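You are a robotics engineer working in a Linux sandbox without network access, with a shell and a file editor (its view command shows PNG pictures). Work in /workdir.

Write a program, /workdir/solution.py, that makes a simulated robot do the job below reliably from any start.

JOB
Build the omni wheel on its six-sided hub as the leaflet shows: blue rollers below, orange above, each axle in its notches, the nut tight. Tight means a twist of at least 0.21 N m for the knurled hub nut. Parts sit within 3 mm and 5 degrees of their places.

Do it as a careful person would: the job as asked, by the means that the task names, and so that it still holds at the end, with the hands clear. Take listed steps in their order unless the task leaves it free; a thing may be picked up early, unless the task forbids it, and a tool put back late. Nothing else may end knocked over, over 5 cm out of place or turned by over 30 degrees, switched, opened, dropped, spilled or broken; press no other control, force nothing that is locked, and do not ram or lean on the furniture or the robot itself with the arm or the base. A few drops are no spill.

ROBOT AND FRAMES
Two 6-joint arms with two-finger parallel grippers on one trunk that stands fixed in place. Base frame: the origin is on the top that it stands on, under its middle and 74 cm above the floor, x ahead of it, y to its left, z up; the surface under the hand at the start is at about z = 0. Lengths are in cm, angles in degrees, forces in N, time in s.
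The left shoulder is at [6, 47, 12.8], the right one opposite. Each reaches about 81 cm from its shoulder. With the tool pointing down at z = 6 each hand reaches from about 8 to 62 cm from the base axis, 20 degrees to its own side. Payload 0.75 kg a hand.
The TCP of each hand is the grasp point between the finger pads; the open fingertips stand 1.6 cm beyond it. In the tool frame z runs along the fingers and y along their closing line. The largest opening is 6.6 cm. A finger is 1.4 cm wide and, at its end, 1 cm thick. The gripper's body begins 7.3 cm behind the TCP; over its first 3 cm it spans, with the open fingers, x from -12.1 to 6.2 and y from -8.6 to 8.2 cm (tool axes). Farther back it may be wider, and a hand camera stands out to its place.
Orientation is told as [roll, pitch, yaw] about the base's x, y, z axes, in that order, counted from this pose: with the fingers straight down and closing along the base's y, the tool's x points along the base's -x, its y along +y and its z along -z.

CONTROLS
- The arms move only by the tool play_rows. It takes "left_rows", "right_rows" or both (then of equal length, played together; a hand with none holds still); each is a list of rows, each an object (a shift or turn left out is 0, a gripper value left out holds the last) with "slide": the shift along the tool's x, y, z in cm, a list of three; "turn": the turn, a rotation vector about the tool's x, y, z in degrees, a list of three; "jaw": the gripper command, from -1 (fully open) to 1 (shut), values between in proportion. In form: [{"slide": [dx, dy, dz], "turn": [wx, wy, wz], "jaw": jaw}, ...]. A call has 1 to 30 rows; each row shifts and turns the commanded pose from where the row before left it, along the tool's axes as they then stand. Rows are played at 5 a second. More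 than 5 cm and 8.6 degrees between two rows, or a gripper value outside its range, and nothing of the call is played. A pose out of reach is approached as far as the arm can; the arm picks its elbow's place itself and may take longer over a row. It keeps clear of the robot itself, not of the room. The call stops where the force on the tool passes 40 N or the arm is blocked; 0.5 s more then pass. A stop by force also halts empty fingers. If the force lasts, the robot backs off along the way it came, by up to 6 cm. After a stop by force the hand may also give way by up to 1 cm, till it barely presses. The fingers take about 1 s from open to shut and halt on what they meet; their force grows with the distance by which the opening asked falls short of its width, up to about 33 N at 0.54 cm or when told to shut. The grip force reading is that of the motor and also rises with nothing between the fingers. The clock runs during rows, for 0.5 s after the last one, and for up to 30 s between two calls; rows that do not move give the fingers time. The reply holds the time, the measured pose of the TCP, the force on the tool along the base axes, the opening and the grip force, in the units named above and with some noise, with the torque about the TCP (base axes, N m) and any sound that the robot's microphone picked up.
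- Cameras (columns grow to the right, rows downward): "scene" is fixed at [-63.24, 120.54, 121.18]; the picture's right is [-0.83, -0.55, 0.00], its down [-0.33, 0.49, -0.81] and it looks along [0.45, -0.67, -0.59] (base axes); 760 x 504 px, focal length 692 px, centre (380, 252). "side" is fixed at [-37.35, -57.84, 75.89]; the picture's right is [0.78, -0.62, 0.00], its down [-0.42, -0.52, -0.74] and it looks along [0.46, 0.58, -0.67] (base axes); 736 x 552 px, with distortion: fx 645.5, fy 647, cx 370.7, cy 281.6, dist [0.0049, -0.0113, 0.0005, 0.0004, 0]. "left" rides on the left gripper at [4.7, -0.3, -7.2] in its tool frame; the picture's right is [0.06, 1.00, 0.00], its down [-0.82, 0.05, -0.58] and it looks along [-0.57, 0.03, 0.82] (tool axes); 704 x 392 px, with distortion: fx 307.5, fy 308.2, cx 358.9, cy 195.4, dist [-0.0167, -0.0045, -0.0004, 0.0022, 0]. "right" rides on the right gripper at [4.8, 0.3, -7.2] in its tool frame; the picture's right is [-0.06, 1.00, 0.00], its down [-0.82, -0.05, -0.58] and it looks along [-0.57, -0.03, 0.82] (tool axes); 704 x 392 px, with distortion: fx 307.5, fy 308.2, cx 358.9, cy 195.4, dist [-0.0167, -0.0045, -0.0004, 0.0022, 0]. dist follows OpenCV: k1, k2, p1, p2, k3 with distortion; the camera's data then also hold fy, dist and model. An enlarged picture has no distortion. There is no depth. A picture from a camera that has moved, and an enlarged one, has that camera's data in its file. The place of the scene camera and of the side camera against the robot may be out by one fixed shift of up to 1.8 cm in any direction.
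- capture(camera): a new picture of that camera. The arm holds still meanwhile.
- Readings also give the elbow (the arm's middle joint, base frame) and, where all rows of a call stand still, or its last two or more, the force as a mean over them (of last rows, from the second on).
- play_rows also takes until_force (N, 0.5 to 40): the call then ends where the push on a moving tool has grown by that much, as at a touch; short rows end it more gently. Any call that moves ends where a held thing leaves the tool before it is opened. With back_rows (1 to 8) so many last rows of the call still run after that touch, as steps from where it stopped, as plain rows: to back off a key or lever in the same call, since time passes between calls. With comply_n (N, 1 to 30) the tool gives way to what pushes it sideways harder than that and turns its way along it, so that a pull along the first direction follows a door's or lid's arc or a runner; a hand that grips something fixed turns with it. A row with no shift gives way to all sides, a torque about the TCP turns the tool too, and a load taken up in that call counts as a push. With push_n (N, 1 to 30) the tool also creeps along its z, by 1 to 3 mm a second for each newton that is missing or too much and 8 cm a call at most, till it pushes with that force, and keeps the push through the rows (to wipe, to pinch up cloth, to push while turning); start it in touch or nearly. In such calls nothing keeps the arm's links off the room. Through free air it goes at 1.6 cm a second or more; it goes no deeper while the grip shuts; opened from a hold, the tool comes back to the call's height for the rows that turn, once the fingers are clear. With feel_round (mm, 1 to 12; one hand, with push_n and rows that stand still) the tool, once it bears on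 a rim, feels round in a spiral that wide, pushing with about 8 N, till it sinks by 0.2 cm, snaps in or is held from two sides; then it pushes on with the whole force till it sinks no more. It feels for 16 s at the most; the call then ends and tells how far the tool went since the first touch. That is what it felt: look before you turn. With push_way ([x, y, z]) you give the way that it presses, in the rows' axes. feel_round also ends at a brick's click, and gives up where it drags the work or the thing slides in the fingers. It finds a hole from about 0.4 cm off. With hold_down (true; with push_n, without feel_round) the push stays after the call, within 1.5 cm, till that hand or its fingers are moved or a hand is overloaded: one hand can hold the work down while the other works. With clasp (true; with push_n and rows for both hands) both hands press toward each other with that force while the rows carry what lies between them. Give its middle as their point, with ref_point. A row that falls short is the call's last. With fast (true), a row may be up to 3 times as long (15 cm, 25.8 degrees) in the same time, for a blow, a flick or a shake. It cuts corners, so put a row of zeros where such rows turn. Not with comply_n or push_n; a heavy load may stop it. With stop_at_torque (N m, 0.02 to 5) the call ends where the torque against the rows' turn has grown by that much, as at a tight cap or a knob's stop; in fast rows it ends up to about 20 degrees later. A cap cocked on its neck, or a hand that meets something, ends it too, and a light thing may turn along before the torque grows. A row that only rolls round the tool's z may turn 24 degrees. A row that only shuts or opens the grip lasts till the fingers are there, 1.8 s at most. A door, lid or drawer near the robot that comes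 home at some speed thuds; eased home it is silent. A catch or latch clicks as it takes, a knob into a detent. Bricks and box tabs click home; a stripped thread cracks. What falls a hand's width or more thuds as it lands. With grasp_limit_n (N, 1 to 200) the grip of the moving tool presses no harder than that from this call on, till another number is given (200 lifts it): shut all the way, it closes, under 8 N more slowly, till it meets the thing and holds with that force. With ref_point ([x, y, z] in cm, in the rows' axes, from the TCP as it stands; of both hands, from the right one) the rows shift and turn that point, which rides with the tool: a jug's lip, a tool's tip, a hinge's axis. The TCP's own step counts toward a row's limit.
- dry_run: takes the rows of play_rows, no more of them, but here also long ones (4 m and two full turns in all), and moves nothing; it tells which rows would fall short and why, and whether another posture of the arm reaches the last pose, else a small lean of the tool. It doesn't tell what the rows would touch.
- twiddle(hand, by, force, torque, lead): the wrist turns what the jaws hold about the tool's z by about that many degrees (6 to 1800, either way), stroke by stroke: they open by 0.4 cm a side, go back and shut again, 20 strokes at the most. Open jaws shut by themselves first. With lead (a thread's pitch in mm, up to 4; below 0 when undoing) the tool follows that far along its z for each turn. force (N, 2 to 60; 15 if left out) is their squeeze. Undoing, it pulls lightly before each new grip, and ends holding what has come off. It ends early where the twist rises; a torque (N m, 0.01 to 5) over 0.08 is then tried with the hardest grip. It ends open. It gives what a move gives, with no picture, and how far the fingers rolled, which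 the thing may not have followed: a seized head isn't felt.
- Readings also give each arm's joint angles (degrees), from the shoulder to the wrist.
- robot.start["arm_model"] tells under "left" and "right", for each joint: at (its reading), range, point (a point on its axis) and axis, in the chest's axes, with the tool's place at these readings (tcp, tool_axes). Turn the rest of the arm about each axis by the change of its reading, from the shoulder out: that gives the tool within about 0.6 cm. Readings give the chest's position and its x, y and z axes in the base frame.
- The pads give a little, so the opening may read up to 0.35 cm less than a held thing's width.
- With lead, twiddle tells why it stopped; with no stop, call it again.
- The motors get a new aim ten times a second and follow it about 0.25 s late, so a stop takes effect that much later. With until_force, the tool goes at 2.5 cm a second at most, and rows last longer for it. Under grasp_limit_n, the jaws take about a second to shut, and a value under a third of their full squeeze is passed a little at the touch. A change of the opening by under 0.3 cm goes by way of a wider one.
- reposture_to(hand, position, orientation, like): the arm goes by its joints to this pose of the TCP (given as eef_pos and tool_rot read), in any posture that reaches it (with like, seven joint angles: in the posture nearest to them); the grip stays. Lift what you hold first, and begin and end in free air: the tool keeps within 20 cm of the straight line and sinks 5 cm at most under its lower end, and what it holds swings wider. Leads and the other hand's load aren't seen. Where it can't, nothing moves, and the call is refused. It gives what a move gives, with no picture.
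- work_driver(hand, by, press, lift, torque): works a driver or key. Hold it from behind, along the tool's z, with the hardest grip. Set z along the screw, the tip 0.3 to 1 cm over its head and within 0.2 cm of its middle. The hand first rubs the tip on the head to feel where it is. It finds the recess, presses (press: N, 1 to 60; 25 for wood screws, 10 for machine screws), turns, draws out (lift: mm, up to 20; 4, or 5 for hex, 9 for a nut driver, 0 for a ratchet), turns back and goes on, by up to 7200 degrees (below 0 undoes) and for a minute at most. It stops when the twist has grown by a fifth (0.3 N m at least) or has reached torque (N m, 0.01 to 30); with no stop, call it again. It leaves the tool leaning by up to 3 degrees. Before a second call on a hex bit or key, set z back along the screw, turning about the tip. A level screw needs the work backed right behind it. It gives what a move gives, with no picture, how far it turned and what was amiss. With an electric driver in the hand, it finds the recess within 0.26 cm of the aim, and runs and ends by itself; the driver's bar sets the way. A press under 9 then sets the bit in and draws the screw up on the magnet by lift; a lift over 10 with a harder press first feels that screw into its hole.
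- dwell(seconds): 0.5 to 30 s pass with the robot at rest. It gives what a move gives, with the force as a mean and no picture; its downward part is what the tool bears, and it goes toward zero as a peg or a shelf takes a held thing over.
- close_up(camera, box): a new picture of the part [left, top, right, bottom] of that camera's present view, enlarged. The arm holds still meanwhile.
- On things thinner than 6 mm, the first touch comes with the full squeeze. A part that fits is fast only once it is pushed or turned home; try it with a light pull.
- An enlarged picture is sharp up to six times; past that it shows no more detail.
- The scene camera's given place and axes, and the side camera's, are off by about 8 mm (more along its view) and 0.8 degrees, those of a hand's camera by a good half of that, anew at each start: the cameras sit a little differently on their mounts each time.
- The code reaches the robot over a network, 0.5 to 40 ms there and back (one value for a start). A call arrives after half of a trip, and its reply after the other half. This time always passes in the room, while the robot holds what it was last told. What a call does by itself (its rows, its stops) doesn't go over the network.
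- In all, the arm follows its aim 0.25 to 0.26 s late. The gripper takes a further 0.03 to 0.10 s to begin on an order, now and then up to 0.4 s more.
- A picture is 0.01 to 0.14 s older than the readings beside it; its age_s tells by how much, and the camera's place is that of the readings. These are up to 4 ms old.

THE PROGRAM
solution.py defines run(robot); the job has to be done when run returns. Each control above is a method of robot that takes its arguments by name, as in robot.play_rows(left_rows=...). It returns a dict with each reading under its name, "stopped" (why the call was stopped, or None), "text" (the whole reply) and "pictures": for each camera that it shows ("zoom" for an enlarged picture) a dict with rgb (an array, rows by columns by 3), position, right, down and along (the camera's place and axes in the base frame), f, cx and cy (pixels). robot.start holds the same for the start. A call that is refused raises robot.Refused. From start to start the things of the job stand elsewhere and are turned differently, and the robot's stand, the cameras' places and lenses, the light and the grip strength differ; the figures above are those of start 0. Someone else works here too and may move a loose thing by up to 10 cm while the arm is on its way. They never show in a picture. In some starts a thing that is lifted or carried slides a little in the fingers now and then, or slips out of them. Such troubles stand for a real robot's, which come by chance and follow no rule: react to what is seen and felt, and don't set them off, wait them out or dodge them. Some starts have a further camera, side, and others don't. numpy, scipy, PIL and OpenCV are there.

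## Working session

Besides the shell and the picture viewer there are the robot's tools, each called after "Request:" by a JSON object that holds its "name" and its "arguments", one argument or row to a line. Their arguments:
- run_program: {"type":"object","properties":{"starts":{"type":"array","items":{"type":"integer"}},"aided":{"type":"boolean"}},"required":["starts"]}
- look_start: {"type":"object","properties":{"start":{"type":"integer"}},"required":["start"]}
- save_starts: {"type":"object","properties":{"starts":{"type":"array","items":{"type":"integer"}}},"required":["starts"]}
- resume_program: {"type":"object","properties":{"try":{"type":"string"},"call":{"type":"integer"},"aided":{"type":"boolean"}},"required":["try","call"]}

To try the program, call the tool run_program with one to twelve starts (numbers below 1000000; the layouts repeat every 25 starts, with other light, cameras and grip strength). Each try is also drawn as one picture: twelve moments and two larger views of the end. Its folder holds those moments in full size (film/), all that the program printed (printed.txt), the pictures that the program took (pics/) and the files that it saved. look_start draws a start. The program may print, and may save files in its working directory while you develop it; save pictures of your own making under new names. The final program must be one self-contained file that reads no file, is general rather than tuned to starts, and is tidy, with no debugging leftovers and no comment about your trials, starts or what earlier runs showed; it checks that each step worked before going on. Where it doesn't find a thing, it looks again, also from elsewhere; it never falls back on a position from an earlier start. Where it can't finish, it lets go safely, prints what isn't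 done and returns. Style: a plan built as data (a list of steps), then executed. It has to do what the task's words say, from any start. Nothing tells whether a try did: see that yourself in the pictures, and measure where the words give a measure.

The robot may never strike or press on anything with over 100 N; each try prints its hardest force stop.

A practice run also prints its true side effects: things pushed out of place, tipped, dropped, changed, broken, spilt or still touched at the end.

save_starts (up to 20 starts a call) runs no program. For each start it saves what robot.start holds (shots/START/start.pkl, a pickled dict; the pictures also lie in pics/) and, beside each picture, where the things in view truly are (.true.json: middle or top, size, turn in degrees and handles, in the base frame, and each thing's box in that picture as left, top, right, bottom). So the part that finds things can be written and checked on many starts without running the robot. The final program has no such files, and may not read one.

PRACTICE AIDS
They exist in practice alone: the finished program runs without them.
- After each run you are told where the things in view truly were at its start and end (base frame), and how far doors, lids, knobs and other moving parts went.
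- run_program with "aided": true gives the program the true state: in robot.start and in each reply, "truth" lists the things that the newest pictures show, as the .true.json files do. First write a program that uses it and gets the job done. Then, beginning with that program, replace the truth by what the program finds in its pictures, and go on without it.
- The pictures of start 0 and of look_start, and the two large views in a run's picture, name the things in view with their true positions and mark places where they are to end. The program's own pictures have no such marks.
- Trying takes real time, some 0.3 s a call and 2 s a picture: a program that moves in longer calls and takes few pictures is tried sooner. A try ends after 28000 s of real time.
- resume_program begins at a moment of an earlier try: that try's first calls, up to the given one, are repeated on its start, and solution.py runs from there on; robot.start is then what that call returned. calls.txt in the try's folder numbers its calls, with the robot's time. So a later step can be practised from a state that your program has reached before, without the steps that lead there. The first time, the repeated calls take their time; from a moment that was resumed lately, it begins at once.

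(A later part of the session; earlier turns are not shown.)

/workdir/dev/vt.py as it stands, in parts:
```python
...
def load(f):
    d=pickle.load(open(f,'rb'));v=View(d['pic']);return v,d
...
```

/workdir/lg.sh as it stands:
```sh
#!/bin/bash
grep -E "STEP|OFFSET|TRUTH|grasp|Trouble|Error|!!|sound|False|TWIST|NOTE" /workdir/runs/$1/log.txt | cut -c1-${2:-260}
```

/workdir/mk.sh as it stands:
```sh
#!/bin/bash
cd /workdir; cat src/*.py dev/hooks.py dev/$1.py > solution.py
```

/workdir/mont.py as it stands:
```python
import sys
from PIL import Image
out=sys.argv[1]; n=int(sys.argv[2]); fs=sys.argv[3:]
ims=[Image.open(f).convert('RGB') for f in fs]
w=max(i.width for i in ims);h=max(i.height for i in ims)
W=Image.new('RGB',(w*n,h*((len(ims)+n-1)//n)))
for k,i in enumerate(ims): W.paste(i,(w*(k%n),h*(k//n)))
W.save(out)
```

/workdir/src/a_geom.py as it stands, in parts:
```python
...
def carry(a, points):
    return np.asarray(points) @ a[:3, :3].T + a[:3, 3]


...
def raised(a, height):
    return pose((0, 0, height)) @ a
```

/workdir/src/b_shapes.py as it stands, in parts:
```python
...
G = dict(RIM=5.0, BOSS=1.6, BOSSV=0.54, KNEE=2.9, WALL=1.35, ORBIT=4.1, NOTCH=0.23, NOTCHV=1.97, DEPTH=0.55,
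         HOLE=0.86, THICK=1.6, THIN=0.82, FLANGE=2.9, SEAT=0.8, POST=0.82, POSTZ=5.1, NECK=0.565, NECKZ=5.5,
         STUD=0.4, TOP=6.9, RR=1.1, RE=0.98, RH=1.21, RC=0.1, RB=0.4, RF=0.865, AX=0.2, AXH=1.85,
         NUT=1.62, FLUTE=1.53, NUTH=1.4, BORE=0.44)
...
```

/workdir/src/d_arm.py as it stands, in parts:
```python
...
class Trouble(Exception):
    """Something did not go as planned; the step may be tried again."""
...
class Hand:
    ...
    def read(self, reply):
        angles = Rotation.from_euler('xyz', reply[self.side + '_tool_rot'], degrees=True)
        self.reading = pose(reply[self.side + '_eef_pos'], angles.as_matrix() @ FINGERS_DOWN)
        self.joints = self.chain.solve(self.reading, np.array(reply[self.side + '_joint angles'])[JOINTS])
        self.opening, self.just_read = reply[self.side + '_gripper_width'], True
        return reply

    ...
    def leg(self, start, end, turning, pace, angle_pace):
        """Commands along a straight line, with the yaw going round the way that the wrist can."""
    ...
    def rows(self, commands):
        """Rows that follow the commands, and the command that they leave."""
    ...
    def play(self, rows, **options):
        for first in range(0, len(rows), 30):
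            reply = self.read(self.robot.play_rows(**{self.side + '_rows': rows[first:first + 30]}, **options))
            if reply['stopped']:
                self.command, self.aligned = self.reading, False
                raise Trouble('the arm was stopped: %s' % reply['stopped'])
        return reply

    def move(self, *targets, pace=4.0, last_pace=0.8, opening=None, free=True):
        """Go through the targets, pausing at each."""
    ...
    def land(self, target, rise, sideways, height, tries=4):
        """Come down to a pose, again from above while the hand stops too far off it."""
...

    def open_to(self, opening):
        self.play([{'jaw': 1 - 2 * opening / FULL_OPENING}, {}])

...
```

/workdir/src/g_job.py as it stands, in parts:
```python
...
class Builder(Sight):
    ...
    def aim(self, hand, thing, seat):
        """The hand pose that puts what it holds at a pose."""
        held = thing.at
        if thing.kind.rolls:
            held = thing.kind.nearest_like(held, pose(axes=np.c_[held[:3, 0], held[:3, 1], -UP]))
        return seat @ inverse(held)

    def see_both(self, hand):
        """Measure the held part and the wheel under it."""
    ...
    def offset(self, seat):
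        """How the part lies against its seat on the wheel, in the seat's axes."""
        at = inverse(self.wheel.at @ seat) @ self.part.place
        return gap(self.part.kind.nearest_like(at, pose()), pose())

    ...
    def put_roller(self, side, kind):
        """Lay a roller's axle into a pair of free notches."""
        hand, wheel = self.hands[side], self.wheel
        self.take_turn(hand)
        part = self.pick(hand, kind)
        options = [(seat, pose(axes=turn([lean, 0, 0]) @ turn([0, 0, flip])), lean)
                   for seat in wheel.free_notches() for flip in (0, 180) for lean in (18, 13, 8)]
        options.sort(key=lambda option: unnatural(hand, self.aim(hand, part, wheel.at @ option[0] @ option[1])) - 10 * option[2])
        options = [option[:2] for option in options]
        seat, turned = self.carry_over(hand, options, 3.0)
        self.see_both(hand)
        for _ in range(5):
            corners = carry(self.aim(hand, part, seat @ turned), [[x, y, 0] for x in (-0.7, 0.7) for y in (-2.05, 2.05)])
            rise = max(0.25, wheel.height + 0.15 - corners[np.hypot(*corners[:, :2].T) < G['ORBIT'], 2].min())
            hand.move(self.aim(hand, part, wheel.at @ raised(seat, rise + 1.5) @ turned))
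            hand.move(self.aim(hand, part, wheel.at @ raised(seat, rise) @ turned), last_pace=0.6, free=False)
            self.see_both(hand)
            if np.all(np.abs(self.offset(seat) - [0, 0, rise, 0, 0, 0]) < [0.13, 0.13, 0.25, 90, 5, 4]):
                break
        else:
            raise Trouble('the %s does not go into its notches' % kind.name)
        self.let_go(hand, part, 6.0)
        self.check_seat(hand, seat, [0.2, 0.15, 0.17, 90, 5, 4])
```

View /workdir/v/m.png

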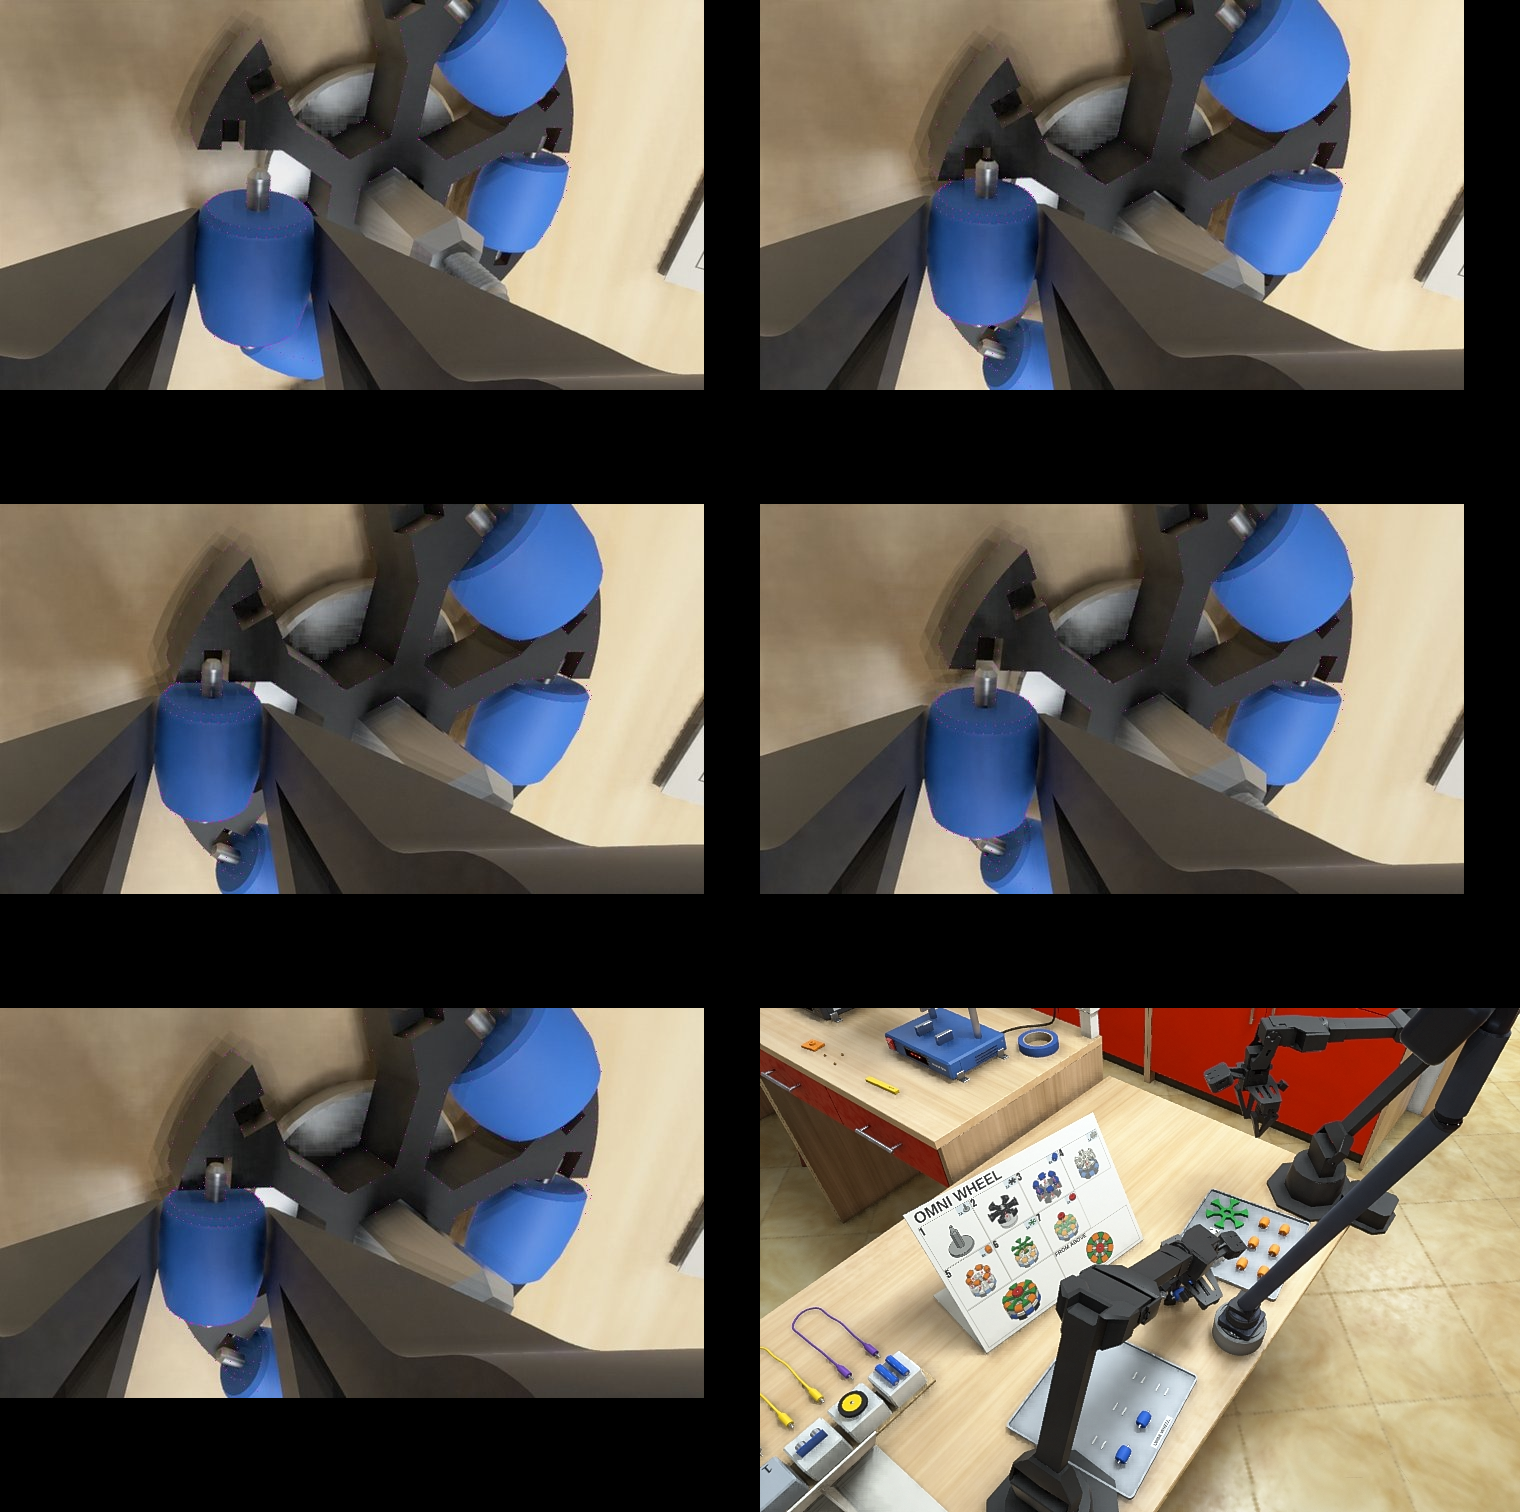

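```bash
cd /workdir; for f in e3 e4 e5 e6 e7 e8; do echo "== $f"; cat dev/$f.py | cut -c1-220; done | head -170
```

```text
== e3
def run(robot):
    L=Arm(robot,'left');Rr=Arm(robot,'right');K=Kin(robot.start,'left')
    T={t['name']:np.array(t['centre']) for t in robot.start['truth']}
    h=T['six-sided hub']
    L.go([30,40,25],[0,0,-30],say=False)
    L.go([14.5,22,20],[0,0,-90],say=False)
    for tgt,yaw in [([13,0,3],-90),([11,0,3],-90),([9,0,3],-90),([13,0,3],180),([11,0,3],180),([9,0,3],180),([11,4,3],-120),([5,34,2.5],-90),([1,33,2.5],-90),([7,34,2.5],-80)]:
        rows=[{'slide':(L.cR.T@(np.array(tgt)-L.cp)).tolist(),'turn':np.degrees(Rot.from_matrix(L.cR.T@rpy([0,0,yaw])).as_rotvec()).tolist()}]
        print(tgt,yaw,robot.dry_run(left_rows=rows)['text'])
    L.go([h[0],h[1]+4,14],[0,0,-90],say=False)
    q0=K.ik(pose(L.cp,L.cR),L.q[J])
    log=[]
    def qgo(q,hold=0):
        t=K.fk(q);r=L.go(t[:3,3],t[:3,:3],hold=hold,say=False);m=K.ik(pose(L.p,L.R),L.q[J])
        print('c',q-q0,'m',m-q0,'lag',q-m,'F',r['left_wrist_force'])
    qgo(q0)
    for k in list(range(1,8))+list(range(6,-8,-1))+list(range(-6,4)):
        qgo(q0+0.3*k)
    for k in range(4): qgo(q0+0.9,hold=4)
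    qgo(q0-3);qgo(q0-3);qgo(q0-3,hold=9);qgo(q0-3,hold=9)
    qgo(q0+1);qgo(q0+1);qgo(q0+1,hold=9);qgo(q0+1,hold=9)
    L.go([h[0],h[1]+8,16],[0,0,-90],say=False)
    for k,j in enumerate([-1,-0.33,0.33,0.85]):
        L.go(L.cp,jaw=j,hold=3);shot(robot,L,'F%d'%k,[0,0,704,392]);shot(robot,L,'Fz%d'%k,[200,110,520,288])
    L.go(L.cp,jaw=0.33,hold=3)
    Rr.go([15,-25,20],[0,0,90],say=False)
    Rr.go([h[0],h[1]-14,18],[30,0,90],say=False)
    Rr.go(Rr.cp,Rot.from_rotvec([np.radians(50),0,0]).as_matrix()@rpy([0,0,90]))
    shot(robot,Rr,'X0',[0,0,704,392]);shot(robot,Rr,'X0z',[200,60,520,238])
    L.go(L.cp,[0,0,-180]);shot(robot,Rr,'X1',[0,0,704,392]);shot(robot,Rr,'X1z',[200,60,520,238])
    L.go(L.cp,[0,0,-90])
    Rr.go([15,-25,20],[0,0,90],say=False)
    L.go([h[0]-.5,h[1]-.5,12],jaw=-1);L.go([h[0]-.5,h[1]-.5,4.5],step=1.5)
    L.go(L.cp,jaw=1,hold=3);shot(robot,L,'G0',[0,0,704,392])
    L.go(L.cp+[0,0,1.5],step=.5,hold=2);shot(robot,L,'G1',[0,0,704,392]);print([t for t in L.r['truth'] if 'hub' in t['name']])
    L.go(L.cp-[0,0,1.5],step=.5,hold=2);L.go(L.cp,[0,0,-150]);L.go(L.cp+[-6,3,0],step=1)
    L.go(L.cp,jaw=-1,hold=3);L.go(L.cp+[0,0,9])
== e4
def run(robot):
    L=Arm(robot,'left');K=Kin(robot.start,'left');rng=np.random.default_rng(0)
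    L.go([25,30,25],[0,0,-60],say=False)
    r=robot.reposture_to(hand='left',position=[16,6,14],orientation=[0,0,-90]);print(r['text'][:400])
    L.take(r);L.cp=np.array([16.,6,14]);L.cR=rpy([0,0,-90])
    q0=K.ik(pose(L.cp,L.cR),L.q[J])
    def play(qs,tag):
        rows=[]
        for q in qs:
            t=K.fk(q);rows+=L.rows(t[:3,3],t[:3,:3],4.9,8.5);L.cp,L.cR=t[:3,3],t[:3,:3]
        r=robot.play_rows(left_rows=rows);L.take(r);m=K.ik(pose(L.p,L.R),L.q[J])
        print(tag,'c',q-q0,'lag',q-m,'err',L.p-L.cp,'%.1f'%r['clock'])
    play([q0],'sync')
    amp=np.array([.6,1.3,.8,.6,.6,.7])
    for n,a in [(20,1),(12,1)]:
      for k in range(7):
        q=q0+rng.normal(size=6)*(1 if k else 0)
        play([q,q]+[q+a*amp*np.sin(np.pi/2*i)*(1-i/n) for i in range(1,n+1)],'dith%d'%n)
    for k in range(7):
        q=q0+rng.normal(size=6)
        play([q,q]+[q+1.5*amp*(-1)**i*(1-i/12) for i in range(0,13)],'fast')
    for s in (1,-1):
      for k in range(6):
        q=q0+rng.normal(size=6)
        play([q-s*amp*1.5]*3+[q-s*amp*1.5*(1-i/8) for i in range(1,9)],'ramp%d'%s)
    play([q0-2]*2,'go');prev=q0-2
    for k in list(range(-9,3))+list(range(1,-12,-1)):
        q=q0+0.2*k;play([prev+(q-prev)*i/3 for i in (1,2,3)],'slow');prev=q
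    for k in range(3):
        L.go([6,25,10],[0,0,-70],say=False);L.go([16,6,14],[0,0,-90],say=False)
        play([q0,q0]+[q0+amp*np.sin(np.pi/2*i)*(1-i/20) for i in range(1,21)],'far')
== e5
def run(robot):
    L=Arm(robot,'left');K=Kin(robot.start,'left');rng=np.random.default_rng(0)
    L.go([25,30,25],[0,0,-60],say=False)
    r=robot.reposture_to(hand='left',position=[16,6,14],orientation=[0,0,-90])
    L.take(r);L.cp=np.array([16.,6,14]);L.cR=rpy([0,0,-90])
    q0=K.ik(pose(L.cp,L.cR),L.q[J]);log=[]
    def play(qs):
        rows=[]
        for q in qs:
            t=K.fk(q);rows+=L.rows(t[:3,3],t[:3,:3],4.9,8.5);L.cp,L.cR=t[:3,3],t[:3,:3]
        r=robot.play_rows(left_rows=rows);L.take(r);m=K.ik(pose(L.p,L.R),L.q[J])
        log.append(np.r_[q-q0,m-q0,L.q[J]-q0])
    q=q0.copy()
    for j,s in [(0,.06),(4,.06),(2,.08),(1,.12),(5,.06)]:
        for d in [1]*20+[-1]*20:
            q=q.copy();q[j]+=s*d;play([q])
    np.save('log.npy',log)
== e6
R=[(0, 'left', 0.8, 13.5, -93.0), (0, 'left', 5.6, 13.2, -93.0), (0, 'right', 0.8, -33.8, -93.0), (0, 'right', 5.6, -34.0, -93.0), (1, 'right', 3.1, -18.4, -84.0), (1, 'right', 4.6, -32.4, -84.0), (1, 'right', 9.4, -31.9
import re
def run(robot):
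    A={s:Arm(robot,s) for s in ('left','right')}
    A['left'].go([30,40,25],[0,0,-30],say=False);A['left'].go([12,22,14],[0,0,-90],say=False)
    A['right'].go([30,-35,25],[0,0,30],say=False);A['right'].go([12,-22,14],[0,0,90],say=False)
    for a in A.values():
        robot.reposture_to(hand=a.side,position=list(a.cp),orientation=list(torpy(a.cR)))
    out=open('dry.txt','w')
    def dry(side,p,Rm,yaw):
        a=A[side];y0=-90 if side=='left' else 90
        mid=rpy([0,0,(yaw+y0)/2]);rows=[];cp,cR=a.cp,a.cR
        for pp,RR in ((cp,mid),(cp,Rm),(np.r_[p[:2],12],Rm),(np.array(p),Rm)):
            rows.append({'slide':(cR.T@(pp-cp)).tolist(),'turn':turn_of(cR.T@RR).tolist()});cp,cR=pp,RR
        t=robot.dry_run(**{side+'_rows':rows})['text'];out.write(f'{side} {p} {yaw} {t}\n')
        m=re.findall(r'row 4: (.*?); short by ([\d.]+) cm and ([\d.]+)',t)
        return 'ok' if 'fall short' not in t else (f'{m[0][1]}/{m[0][2]}' if m else 'way')
    for s,side,x,y,yaw in R:
        if side=='right': yaw+=180
        sg=1 if side=='left' else -1
        r0=dry(side,[x,y,2.6],rpy([0,0,yaw]),yaw)
        if r0=='ok': continue
        res=[dry(side,[x,y,2.6],rpy([0,0,yaw])@turn(t),yaw) for t in ([12,0,0],[-12,0,0],[0,12,0],[0,-12,0])]
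        res+=[dry(side,[x,y,2.6],rpy([0,0,yaw+d]),yaw+d) for d in (180,-180)]
        print(s,side[0],x,y,yaw,r0,*res)
    for side,sg in (('left',1),('right',-1)):
      for hx in (13,14.5,16):
        res=[]
        for th,yaw in ((180,-90),(150,-120),(210,-60),(120,30),(120,-150),(240,-30),(240,-210),(90,-180),(270,-180),(60,-210),(300,-150)):
            res.append(dry(side,[hx+4.1*np.cos(np.radians(th)),sg*4.1*np.sin(np.radians(th)),3],rpy([0,0,sg*yaw]),sg*yaw))
        print(side,hx,*res)
    L=A['left']
    for k,yaw in enumerate((-90,-135,-180,-45)):
        L.go([15,0,8+4],[0,0,yaw],say=False)
        shot(robot,L,'side%d'%k,[230,30,640,338],'side');shot(robot,L,'scene%d'%k,None,'scene')
== e7
import pickle
from PIL import Image
np.set_printoptions(precision=2,suppress=True,linewidth=170)
def run(robot):
    B=Belief(robot);L,R=B.hands
    T=robot.start['truth']
    def tr(n): return [t for t in T if t['name']==n]
    log=open('log.txt','w')
    def mv(h,*t,**k):
        h.move(*t,**k);print(h.side,'miss',gap(h.at,t[-1]),file=log)
    def shot(h,name,c=None,r=6):
        box=[0,0,704,392]
        if c is not None:
            p=carry(inverse(h.camera),np.array(c,float));u=358.9+307.5*p[0]/p[2];v=195.4+307.5*p[1]/p[2];a=307.5*r/p[2]
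            box=[int(max(0,u-a)),int(max(0,v-a*.8)),int(min(704,u+a)),int(min(392,v+a*.8))]
        p=robot.close_up(camera=h.side,box=box)['pictures']['zoom'];v=View(p);h.read_picture(v);B.allow_for_travel(h)
        Image.fromarray(p['rgb']).save(name+'.png')
        pickle.dump(dict(pic=p,side=h.side,joints=h.joints,opening=h.opening,camera=h.camera,truth=T),open(name+'.pkl','wb'))
        return v
    def at(c,yaw,back,z,pitch=0):
        a=np.radians(yaw);return pointing_down(c[0]+back*np.cos(a),c[1]+back*np.sin(a),z,yaw,pitch)
    for h,kind in ((L,LOWER),(R,MIDDLE)):
        h.align_command();s=h.sign
        mv(h,pointing_down(22,30*s,24,-45*s),pointing_down(16,28*s,20,-90*s,20),last_pace=3)
        v=shot(h,h.side+'_survey')
        F=Thing(HUB,np.eye(4),None);F.shape=finger_edges(h.opening);F.holder=h
        for k,reach in enumerate((.8,.15)):
            if k: v=shot(h,h.side+'_fingers',h.at[:3,3],4.5)
            e=B.expect(h,F);f=fit_shape(v,F.shape,e[0],np.linalg.inv(e[2]),reach);B.correct(e,f);print('fingers',f.score,h.errors)
        t=tr(kind.name)[0];c=t['centre'];P=None
        for k,(yaw,back,z,pitch) in enumerate([(-90,-3,8,0),(-140,-3,8,0),(-30,-3,8,0),(-90,-1,9,20),(-90,-6,6,-20),(-90,-3,6,0)]):
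            mv(h,at(c,yaw*s,back,z,pitch),last_pace=2);v=shot(h,h.side+'_cal%d'%k,c,7)
            v=v.without([carry(inverse(h.true_mount(h.errors)),b) for b in finger_bodies(h.opening)])
            rows=kind.shape.edges(np.array([0,0,50.]));rows=rows[abs(rows[:,2]-kind.top)<1e-3]
            sc,x,y,yw=match_outline(v,h.camera,rows,.44+kind.top,c,3,np.arange(0,60,3.))[0]
            if P is None: P=Thing(kind,flat(x,y,.44,yw),B.PART);B.adopt(P,[3,3,.03],[.2,.2,10])
            g=flat(x,y,.44,yaw_of(P.at)+wrap(yw-yaw_of(P.at),60))
            e=B.expect(h,P);f=fit_shape(v,P.shape,inverse(h.camera)@g,np.linalg.inv(e[2]),.4,anchor=e[0]);B.correct(e,f)
            print(k,'%.2f'%f.score,'inn',gap(f.at,e[0]),'sd',np.sqrt(np.diag(e[2])))
        print(h.errors,P.at[:3,3],c)
        names=[('hub','six-sided hub',0,5,7.5),('rol','blue roller' if s>0 else 'orange roller',None,2.4,3.5),('nut','hub nut',None,2.2,3.5)]
        for n,name,_,r,z in names:
            ts=[t for t in T if name in t['name'] and (n!='nut' or s>0)]
            if not ts: continue
            t=max(ts,key=lambda t:t['centre'][0]-abs(abs(t['centre'][1])-20));c=np.array(t['centre'])
```

```bash
cd /workdir; f=$(ls runs/*/log.npy | head -1); echo $f; python - <<EOF
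import numpy as np
np.set_printoptions(precision=2,suppress=True,linewidth=250)
L=np.load('$f')
for i,j in enumerate([0,4,2,1,5]):
    b=L[40*i:40*i+40];print(j,'lag ',(b[:,j]-b[:,6+j]));print('  meas',b[:,6+j])
EOF
for d in runs/00[5-7]*; do echo $d; grep -E "dith|fast|ramp|far" $d/printed.txt | sed 's/c \[[^]]*\]//' | cut -c1-100 | head -40; done
```

```text
runs/009_start3/log.npy
0 lag  [-0.    0.02  0.08  0.14  0.18  0.17  0.2   0.21  0.19  0.23  0.18  0.06  0.06  0.13  0.17  0.23  0.29  0.33  0.38  0.47  0.41  0.35  0.23  0.18  0.11  0.04 -0.02 -0.08 -0.14 -0.2  -0.22 -0.23 -0.25 -0.11 -0.14 -0.03 -0.05 -0.1  -0.16 -0.14]
  meas [0.06 0.1  0.1  0.1  0.12 0.19 0.22 0.27 0.35 0.37 0.48 0.66 0.72 0.71 0.73 0.73 0.73 0.75 0.76 0.73 0.73 0.73 0.79 0.78 0.79 0.8  0.8  0.8  0.8  0.8  0.76 0.71 0.67 0.47 0.44 0.27 0.23 0.22 0.22 0.14]
4 lag  [ 0.03  0.09  0.18  0.24  0.31  0.38  0.44  0.52  0.34  0.4   0.46  0.02  0.08  0.14  0.18  0.25  0.2   0.05  0.11  0.17  0.11  0.07  0.01 -0.05 -0.12 -0.2   0.02 -0.04 -0.09 -0.18 -0.21 -0.27 -0.18 -0.24 -0.33 -0.27 -0.28 -0.35 -0.29 -0.35]
  meas [ 0.03  0.03  0.    0.   -0.01 -0.02 -0.02 -0.04  0.2   0.2   0.2   0.7   0.7   0.7   0.72  0.71  0.82  1.03  1.03  1.03  1.03  1.01  1.01  1.01  1.02  1.04  0.76  0.76  0.75  0.78  0.75  0.75  0.6   0.6   0.63  0.51  0.46  0.47  0.35  0.35]
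2 lag  [-0.39 -0.44 -0.37 -0.45 -0.39 -0.35 -0.27 -0.52 -0.48 -0.38 -0.62 -0.69 -0.64 -0.58 -0.6  -0.55 -0.5  -0.42 -0.35 -0.37 -0.49 -0.48 -0.58 -0.68 -0.75 -0.81 -0.64 -0.7  -0.76 -0.63 -0.67 -0.52 -0.57 -0.5  -0.54 -0.43 -0.49 -0.62 -0.66 -0.67]
  meas [0.47 0.6  0.61 0.77 0.79 0.83 0.83 1.16 1.2  1.18 1.5  1.65 1.68 1.7  1.8  1.83 1.86 1.86 1.87 1.97 2.01 1.92 1.94 1.96 1.95 1.93 1.68 1.66 1.64 1.43 1.39 1.16 1.13 0.98 0.94 0.75 0.73 0.78 0.74 0.67]
1 lag  [-0.67 -0.6  -0.39 -0.29 -0.43 -0.31 -0.27 -0.26 -0.2  -0.13 -0.23 -0.09  0.01 -0.53 -0.46 -0.36 -0.3  -0.19 -0.24 -0.45 -0.59 -0.71 -0.87 -0.94 -1.08 -1.15 -1.31 -1.43 -1.5  -1.6  -1.55 -1.71 -1.78 -1.84 -1.87 -1.92 -1.82 -1.58 -1.67 -1.8 ]
  meas [0.79 0.84 0.75 0.77 1.03 1.03 1.11 1.22 1.28 1.33 1.55 1.53 1.55 2.21 2.26 2.28 2.34 2.35 2.52 2.85 2.87 2.87 2.91 2.86 2.88 2.83 2.87 2.87 2.82 2.8  2.63 2.67 2.62 2.56 2.47 2.4  2.18 1.82 1.79 1.8 ]
5 lag  [ 0.24  0.29  0.04  0.11  0.17  0.23  0.24  0.3   0.36  0.42  0.5   0.56  0.62  0.37  0.46  0.31  0.37  0.43  0.5   0.57  0.51  0.35  0.31  0.25  0.19  0.13 -0.01 -0.07 -0.18 -0.24 -0.31 -0.27 -0.17 -0.21 -0.26 -0.32 -0.38 -0.44 -0.51 -0.45]
  meas [-0.18 -0.17  0.14  0.13  0.13  0.13  0.18  0.18  0.18  0.18  0.16  0.16  0.16  0.47  0.44  0.65  0.65  0.65  0.64  0.63  0.63  0.73  0.71  0.71  0.71  0.71  0.79  0.79  0.84  0.84  0.85  0.75  0.59  0.57  0.56  0.56  0.56  0.56  0.57  0.45]
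runs/005_start0
runs/006_start2
runs/006_start3
runs/007_start3
```

```bash
cd /workdir; python - <<'EOF'
def sub(f,a,b,n=1):
    s=open(f).read();assert a in s,(f,a);open(f,'w').write(s.replace(a,b) if n==0 else s.replace(a,b,n))
sub('src/d_arm.py','''    def open_to(self''','''    def sink(self, depth, pace=0.4):
        """Go on straight down, which leaves every joint dragging as it did."""
        rows, self.command = self.rows(self.leg(self.command, raised(self.command, -depth), 0, pace, 8))
        self.play(rows + [{}])

    def open_to(self''')
s=open('src/g_job.py').read()
i=s.index("        for _ in range(5):\n            corners");j=s.index("        else:\n            raise Trouble('the %s does not go into its notches'")
s=s[:i]+'''        for _ in range(8):
            corners = carry(self.aim(hand, part, seat @ turned), [[x, y, 0] for x in (-0.7, 0.7) for y in (-2.05, 2.05)])
            rise = max(0.3, wheel.height + 0.15 - corners[np.hypot(*corners[:, :2].T) < G['ORBIT'], 2].min())
            hover = self.aim(hand, part, wheel.at @ raised(seat, 1.6) @ turned)
            hand.move(raised(hover, 1.2))
            hand.land(hover, 1.2, 0.08, 0.2)
            self.see_both(hand)
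            if np.any(np.abs(self.offset(seat)[[0, 1, 5]]) > [0.1, 0.14, 3.5]):
                continue
            hand.sink(self.offset(seat)[2] - 0.95)
            if np.any(np.abs(self.offset(seat)[:3] - [0, 0, 0.95]) > [0.17, 0.2, 0.17]):
                continue
            hand.sink(self.offset(seat)[2] - rise)
            self.see_both(hand)
            if np.all(np.abs(self.offset(seat) - [0, 0, rise, 0, 0, 0]) < [0.16, 0.13, 0.25, 90, 5, 4]):
                break
'''+s[j:]
open('src/g_job.py','w').write(s)
EOF
./mk.sh e9; rm dev/RESUME
```

```text
(no output)
```

Request:
{"name": "run_program", "arguments": {
  "starts": [3],
  "aided": true
}}

```text
start 3: the program ran to its end; ended at 319 s after 278 calls; force stops 0; side effects: none; picture: runs/021_start3/film.png
truly, at the start (base frame, cm): six-sided hub middle [17.4, -1.0, 3.5], turned -77.0 degrees; lower carrier middle [18.2, 21.8, 1.2], turned -83.0 degrees; middle carrier middle [16.5, -14.5, 1.6], turned -82.0 degrees; star cover middle [18.3, -27.0, 0.8], turned -82.0 degrees; blue roller middle [3.1, 32.8, 1.5], turned -83.0 degrees; blue roller middle [4.0, 25.9, 1.5], turned -83.0 degrees; blue roller middle [4.9, 18.9, 1.5], turned -83.0 degrees; blue roller middle [7.9, 33.4, 1.5], turned -83.0 degrees; blue roller middle [8.8, 26.5, 1.5], turned -83.0 degrees; blue roller middle [9.7, 19.5, 1.5], turned -83.0 degrees; orange roller middle [3.0, -15.8, 1.5], turned -82.0 degrees; orange roller middle [4.0, -22.7, 1.5], turned -82.0 degrees; orange roller middle [5.0, -29.6, 1.5], turned -82.0 degrees; orange roller middle [7.7, -15.1, 1.5], turned -82.0 degrees; orange roller middle [8.7, -22.0, 1.5], turned -82.0 degrees; orange roller middle [9.7, -29.0, 1.5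], turned -82.0 degrees
truly, at the end (base frame, cm): six-sided hub middle [17.4, -1.0, 3.5], turned -77.0 degrees; lower carrier middle [17.3, -0.9, 1.6], turned -78.0 degrees; middle carrier middle [17.4, -1.0, 3.6], turned -77.0 degrees; star cover middle [18.3, -27.0, 0.8], turned -82.0 degrees; blue roller middle [16.4, 3.0, 2.0], turned -168.0 degrees; blue roller middle [18.2, -4.8, 2.0], turned -168.0 degrees; blue roller middle [20.3, 1.7, 2.0], turned -48.0 degrees; blue roller middle [13.5, 0.3, 2.0], turned -108.0 degrees; blue roller middle [14.4, -3.6, 2.0], turned -47.0 degrees; blue roller middle [21.1, -2.1, 2.0], turned -108.0 degrees; orange roller middle [3.0, -15.8, 1.5], turned -82.0 degrees; orange roller middle [4.0, -22.7, 1.5], turned -82.0 degrees; orange roller middle [5.0, -29.6, 1.5], turned -82.0 degrees; orange roller middle [7.7, -15.1, 1.5], turned -82.0 degrees; orange roller middle [8.7, -22.0, 1.5], turned -82.0 degrees; orange roller middle [9.7, -29.0, 1.5], turned -82.0 degrees
10 e Trouble('the %s is not home' % part.kind.name)
<run_path>.Trouble: the middle carrier is not home
```

```bash
cd /workdir; ./lg.sh 021_start3 120
```

```text
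[0 c0 t0] STEP 0 get_ready
[6 c23 t23] TRUTH hub [17.4 -1.   3.5] -77.0 0 []
[6 c23 t23] STEP 1 get_ready
[12 c44 t44] TRUTH hub [17.4 -1.   3.5] -77.0 0 []
[12 c44 t44] STEP 2 stand_hub
[16 c56 t55] TRUTH hub [17.4 -1.   3.5] -77.0 0 []
[16 c56 t55] STEP 3 put_plate
[19 c67 t71] grasp lower carrier w 3.62 in hand [0.06 0.   0.69]
[21 c74 t80] OFFSET [ 0.06 -0.01  0.08  0.44 -0.44  0.58]
[22 c78 t85] OFFSET [ 0.07  0.04  0.09 -0.03  0.02  1.57]
[22 c78 t85] OFFSET [ 0.07  0.04  0.09 -0.03  0.02  1.57]
[22 c78 t85] TRUTH hub [17.4 -1.1  3.5] -77.0 0 [('low', 'r0.1', 1.6, -75.0, 0)]
[22 c78 t85] STEP 4 put_roller
[24 c86 t93] grasp blue roller w 2.03 in hand [ 0.06  0.   -0.37]
[26 c99 t110] OFFSET [-0.11 -0.01  1.56 -0.    0.44  0.17]
[27 c102 t113] OFFSET [ 0.   -0.04  1.63 -0.   -0.31 -0.13]
[27 c102 t113] OFFSET [ 0.   -0.04  1.63 -0.   -0.31 -0.13]
[27 c103 t115] OFFSET [ 0.01 -0.02  0.87  0.   -0.41  0.07]
[27 c103 t115] OFFSET [ 0.01 -0.02  0.87  0.   -0.41  0.07]
[28 c105 t116] OFFSET [ 0.   -0.    0.42  0.    0.17 -0.27]
[29 c109 t120] OFFSET [ 0.05  0.09 -0.02  0.    0.03 -0.19]
[29 c109 t120] TRUTH hub [17.4 -1.1  3.5] -77.0 0 [('low', 'r0.1', 1.6, -75.0, 0), ('blu', 'r4.0', 2.0, -105.0, 7)]
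[29 c109 t120] STEP 5 put_roller
[31 c117 t130] grasp blue roller w 2.03 in hand [-0.09  0.   -0.39]
[33 c128 t139] OFFSET [-0.06  0.02  1.56 -0.    0.    0.  ]
[33 c128 t139] OFFSET [-0.06  0.02  1.56 -0.    0.    0.  ]
[33 c129 t140] OFFSET [-0.16  0.03  1.02 -0.    0.11  0.1 ]
[33 c129 t140] OFFSET [-0.16  0.03  1.02 -0.    0.11  0.1 ]
[34 c131 t141] OFFSET [-0.08  0.05  0.45 -0.01  0.58  1.72]
[35 c135 t146] OFFSET [-0.01  0.07  0.01 -0.   -0.23 -0.5 ]
[35 c135 t146] TRUTH hub [17.4 -1.1  3.5] -77.0 0 [('low', 'r0.1', 1.6, -77.0, 0), ('blu', 'r4.0', 2.0, -47.0, 4), ('blu
[35 c135 t146] STEP 6 put_roller
[37 c143 t156] grasp blue roller w 2.06 in hand [-0.07  0.   -0.38]
[39 c154 t165] OFFSET [ 0.03 -0.03  1.45 -0.    0.2   0.51]
[39 c154 t165] OFFSET [ 0.03 -0.03  1.45 -0.    0.2   0.51]
[39 c155 t167] OFFSET [-0.01  0.02  0.81 -0.    0.2   0.61]
[39 c155 t167] OFFSET [-0.01  0.02  0.81 -0.    0.2   0.61]
[40 c157 t168] OFFSET [-0.04  0.02  0.5  -0.    0.23  0.56]
[41 c161 t173] OFFSET [-0.04  0.06 -0.02  0.   -0.22  0.55]
[41 c161 t173] TRUTH hub [17.4 -1.1  3.5] -77.0 0 [('low', 'r0.1', 1.6, -77.0, 0), ('blu', 'r4.1', 2.0, -47.0, 4), ('blu
[41 c161 t173] STEP 7 put_roller
[43 c171 t184] grasp blue roller w 2.05 in hand [ 0.14  0.   -0.35]
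[45 c182 t193] OFFSET [ 0.03 -0.01  1.64 -0.   -0.19 -0.29]
[45 c182 t193] OFFSET [ 0.03 -0.01  1.64 -0.   -0.19 -0.29]
[45 c183 t195] OFFSET [ 0.12 -0.06  0.9  -0.   -0.19 -0.29]
[45 c183 t195] OFFSET [ 0.12 -0.06  0.9  -0.   -0.19 -0.29]
[46 c185 t196] OFFSET [ 0.1  -0.01  0.5   0.   -0.34  0.06]
[47 c189 t201] OFFSET [ 0.    0.01 -0.03 -0.    0.07  0.29]
[47 c189 t201] TRUTH hub [17.4 -1.1  3.5] -77.0 0 [('low', 'r0.1', 1.6, -78.0, 0), ('blu', 'r4.0', 2.0, -48.0, 3), ('blu
[47 c189 t201] STEP 8 put_roller
[49 c197 t210] grasp blue roller w 2.04 in hand [-0.04  0.   -0.35]
[51 c204 t220] OFFSET [ 0.04 -0.05  1.63  0.   -0.39  0.02]
[51 c204 t220] OFFSET [ 0.04 -0.05  1.63  0.   -0.39  0.02]
[51 c205 t222] OFFSET [ 0.08 -0.01  0.98  0.   -0.49  0.12]
[51 c205 t222] OFFSET [ 0.08 -0.01  0.98  0.   -0.49  0.12]
[52 c207 t223] OFFSET [ 0.07  0.01  0.22 -0.   -1.09 -0.34]
[53 c211 t228] OFFSET [ 0.07 -0.    0.   -0.    0.03  0.2 ]
[53 c211 t228] TRUTH hub [17.4 -1.   3.5] -77.0 0 [('low', 'r0.0', 1.6, -77.0, 0), ('blu', 'r4.0', 2.0, -167.0, 17), ('b
[53 c211 t228] STEP 9 put_roller
[57 c225 t242] grasp blue roller w 2.04 in hand [-0.   0.  -0.4]
[59 c238 t262] OFFSET [ 0.09  0.22  1.14  0.   -0.21  0.09]
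[60 c245 t272] OFFSET [-0.01 -0.06  1.64 -0.   -0.2  -0.08]
[60 c245 t272] OFFSET [-0.01 -0.06  1.64 -0.   -0.2  -0.08]
[60 c246 t274] OFFSET [-0.02  0.03  0.84 -0.   -0.19 -0.08]
[60 c246 t274] OFFSET [-0.02  0.03  0.84 -0.   -0.19 -0.08]
[61 c248 t275] OFFSET [-0.03  0.13  0.57  0.    0.2  -0.17]
[62 c252 t280] OFFSET [ 0.02  0.08 -0.05  0.    0.38 -0.2 ]
[62 c252 t280] TRUTH hub [17.4 -1.   3.5] -77.0 0 [('low', 'r0.0', 1.6, -77.0, 0), ('blu', 'r4.0', 2.0, -167.0, 17), ('b
[62 c252 t280] STEP 10 put_plate
[65 c265 t301] grasp middle carrier w 3.69 in hand [0.16 0.   1.48]
[67 c274 t313] OFFSET [-0.01 -0.12  0.27 -0.03 -0.33 -0.2 ]
[68 c278 t318] OFFSET [-0.06 -0.15  0.27  0.2  -0.65  0.39]
    snapshot(b,k);say('STEP',k,n);getattr(b,n)(*a);truth_line()
    raise Trouble('the %s is not home' % part.kind.name)
<run_path>.Trouble: the middle carrier is not home
```

```bash
cd /workdir; sed -n '/STEP 10/,/Trace/p' runs/021_start3/log.txt | cut -c1-170; python mont.py v/m.png 2 runs/021_start3/p0{63,66,67,68}.jpg;  sed -n '/STEP 9/,/STEP 10/p' runs/021_start3/log.txt | grep move | cut -c1-170
```

```text
[62 c252 t280] STEP 10 put_plate
[62 c254 t286]  move l [20. 34. 20.] yaw -50 miss [-0.14 -0.17 -0.04]
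[62 c256 t289]  move r [16.8 -4.2 12. ] yaw 90 miss [-0.01 -0.02  0.02]
[63 c257 t289]    recognise wheel  [0.74] 0.2s
[63 c257 t289]    fit 0.74 n1140 inn [-0.01 -0.1   0.14  0.26  0.15  0.15] sd [2.15 1.65 1.2  6.63]
[63 c257 t289] inspect lower carrier True [17.43 -0.53 -0.02] 42.9
[63 c259 t292]  move r [ 16.7 -17.2   8. ] yaw 90 miss [0.24 0.02 0.16]
[64 c260 t292]    recognise middle carrier  [0.84] 0.2s
[64 c260 t292]    fit 0.84 n1132 inn [ 0.    0.   -0.01 -0.07 -0.09 -0.1 ] sd [2.07 1.65 1.19 6.61]
[64 c260 t292] inspect middle carrier True [ 16.71 -14.17   0.44] 38.2
[64 c262 t294]  move r [ 16.7 -14.2   3.9] yaw 98 miss [ 0.04  0.04 -0.02]
[65 c263 t294]    fit 0.77 n911 inn [-0.02  0.05 -0.04 -0.02 -0.12  0.04] sd [0.08 0.06 0.06 0.21]
[65 c263 t294]    track middle carrier True [0.77] 0.2s
[65 c264 t296]  move r [ 16.8 -14.1   1.9] yaw 98 miss [0.05 0.16 0.01]
[65 c265 t301] grasp middle carrier w 3.69 in hand [0.16 0.   1.48]
[65 c266 t303]  move r [ 16.8 -13.9   4.4] yaw 98 miss [ 0.01 -0.2  -0.3 ]
[65 c268 t306]  move r [17.4 -0.3  9.3] yaw 103 miss [-0.03 -0.24  0.06]
[66 c269 t306]    fit 0.75 n714 inn [-0.    0.16  0.06  0.05 -0.24 -0.24] sd [0.13 0.14 0.14 3.36]
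[66 c269 t306]    track middle carrier True [0.75] 0.1s
[66 c269 t306]    recognise wheel  [0.65 0.33 0.31] 0.4s
[66 c269 t306]    fit 0.64 n248 inn [ 0.04 -0.13  0.02  0.6   0.06 -0.04] sd [0.09 0.14 0.09 0.62]
[66 c269 t306]    track wheel True [0.65 0.33 0.31] 0.7s
[66 c269 t306] see_both in hand [-0.   -0.01  1.44] w 3.65 wheel [17.48 -0.38 -0.03] 42.7
[66 c270 t308]  move r [17.5 -0.4  7.3] yaw 103 miss [ 0.18 -0.05  0.04]
[66 c271 t309]  move r [17.5 -0.4  8.8] yaw 103 miss [ 0.07 -0.1  -0.48]
[66 c272 t311]  move r [17.5 -0.4  7.3] yaw 103 miss [-0.07  0.07  0.1 ]
[66 c273 t313]  move r [17.5 -0.4  3.9] yaw 103 miss [0.04 0.07 0.22]
[67 c274 t313]    fit 0.78 n674 inn [-0.    0.01  0.   -0.07 -0.03 -0.02] sd [0.06 0.06 0.06 1.51]
[67 c274 t313]    track middle carrier True [0.78] 0.1s
[67 c274 t313]    recognise wheel  [0.37 0.23 0.37] 0.3s
[67 c274 t313]    fit 0.65 n232 inn [ 0.01  0.19  0.1  -0.13  0.01  0.14] sd [0.07 0.07 0.06 0.61]
[67 c274 t313]    track wheel True [0.37 0.23 0.37] 0.6s
[67 c274 t313] see_both in hand [-0.01 -0.01  1.44] w 3.65 wheel [17.46 -0.22 -0.04] 42.7
[67 c274 t313] OFFSET [-0.01 -0.12  0.27 -0.03 -0.33 -0.2 ]
[67 c276 t317]  move r [17.6 -0.4 10.1] yaw 102 miss [-0.06 -0.31 -0.36]
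[68 c278 t318]    recognise wheel  [0.41] 0.1s
[68 c278 t318]    fit 0.66 n353 inn [ 0.05 -0.13  0.04 -0.1  -0.32  0.47] sd [0.13 0.12 0.09 1.24]
[68 c278 t318]    track wheel True [0.41] 0.4s
[68 c278 t318]    fit 0.83 n1004 inn [-0.03  0.04 -0.32 -0.53 -0.12 -0.57] sd [0.67 0.32 0.28 3.13]
[68 c278 t318]    track middle carrier True [0.83] 0.2s
[68 c278 t318] OFFSET [-0.06 -0.15  0.27  0.2  -0.65  0.39]
[68 c278 t318] Traceback (most recent call last):
[53 c213 t232]  move l [16. 28. 20.] yaw -90 miss [ 0.06  0.23 -0.13]
[54 c216 t234]  move l [ 6. 25. 20.] yaw -90 miss [-0.11  0.13 -0.03]
[55 c219 t237]  move l [ 3.4 26.1  6.8] yaw -90 miss [ 0.07 -0.01  0.05]
[56 c222 t240]  move l [ 3.4 25.7  3.4] yaw -82 miss [ 0.04 -0.08 -0.05]
[57 c224 t241]  move l [ 3.3 25.7  1.2] yaw -82 miss [-0.01  0.   -0.04]
[57 c226 t244]  move l [ 3.2 25.6  3.6] yaw -82 miss [-0.02 -0.08  0.11]
[57 c228 t249]  move l [17.8 -5.2  4.6] yaw -167 miss [ 0.13  0.11 -0.4 ]
[58 c230 t251]  move l [17.7 -5.1  4.4] yaw -167 miss [-0.09 -0.03 -0.27]
[58 c231 t253]  move l [17.7 -5.1  3.2] yaw -167 miss [-0.05  0.19 -0.44]
[58 c232 t254]  move l [17.7 -5.1  4.4] yaw -167 miss [ 0.02 -0.11  0.08]
[58 c233 t256]  move l [17.7 -5.1  3.2] yaw -167 miss [-0.1   0.02 -0.45]
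[58 c234 t258]  move l [17.7 -5.1  4.4] yaw -167 miss [ 0.05 -0.05  0.15]
[58 c235 t259]  move l [17.7 -5.1  3.2] yaw -167 miss [-0.02  0.13 -0.2 ]
[58 c236 t261]  move l [17.7 -5.1  4.4] yaw -167 miss [ 0.01 -0.13  0.25]
[58 c237 t262]  move l [17.7 -5.1  3.2] yaw -167 miss [ 0.05  0.27 -0.41]
[59 c239 t264]  move l [17.7 -5.   4.4] yaw -167 miss [ 0.    0.05 -0.39]
[59 c240 t266]  move l [17.7 -5.   3.2] yaw -167 miss [-0.03 -0.02 -0.27]
[59 c241 t268]  move l [17.7 -5.   4.4] yaw -167 miss [ 0.06 -0.11  0.22]
[59 c242 t269]  move l [17.7 -5.   3.2] yaw -167 miss [-0.1   0.03 -0.24]
[59 c243 t271]  move l [17.7 -5.   4.4] yaw -167 miss [-0.05  0.11 -0.25]
[59 c244 t272]  move l [17.7 -5.   3.2] yaw -167 miss [ 0.01 -0.05  0.05]
[61 c250 t279]  move l [17.7 -5.1  8.2] yaw -167 miss [-0.08  0.16 -0.07]
```

View /workdir/v/m.png

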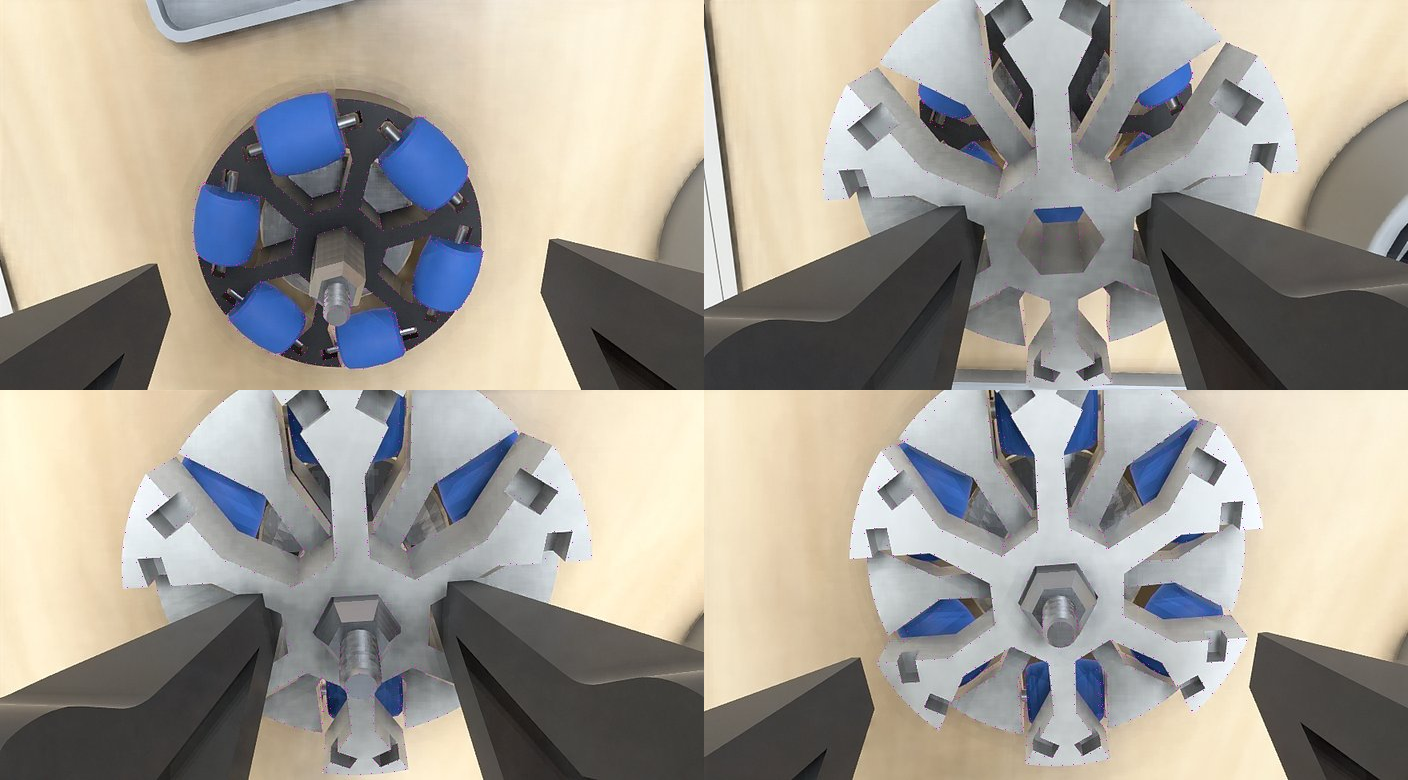

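```bash
cd /workdir; ls runs/021_start3/pics | tail -6; cat runs/021_start3/pics/$(ls runs/021_start3/pics | grep json | tail -1); python - <<'EOF'
import json
for t in json.load(open(sorted(__import__('glob').glob('/workdir/shots/3/*/*scene*.true.json')+__import__('glob').glob('/workdir/shots/3/*scene*.true.json'))[0]))[:6]: print(t)
EOF
```

```text
302_zoom.json
302_zoom.png
308_zoom.json
308_zoom.png
312_zoom.json
312_zoom.png
{"position": [18.29, -5.54, 18.41], "right": [-0.9936, -0.1132, 0.0018], "down": [-0.0943, 0.8357, 0.5411], "along": [-0.0628, 0.5374, -0.841], "f": 577.8, "cx": 346.1, "cy": 370.4, "age_s": 0.11}Traceback (most recent call last):
  File "<stdin>", line 2, in <module>
KeyError: slice(None, 6, None)
```

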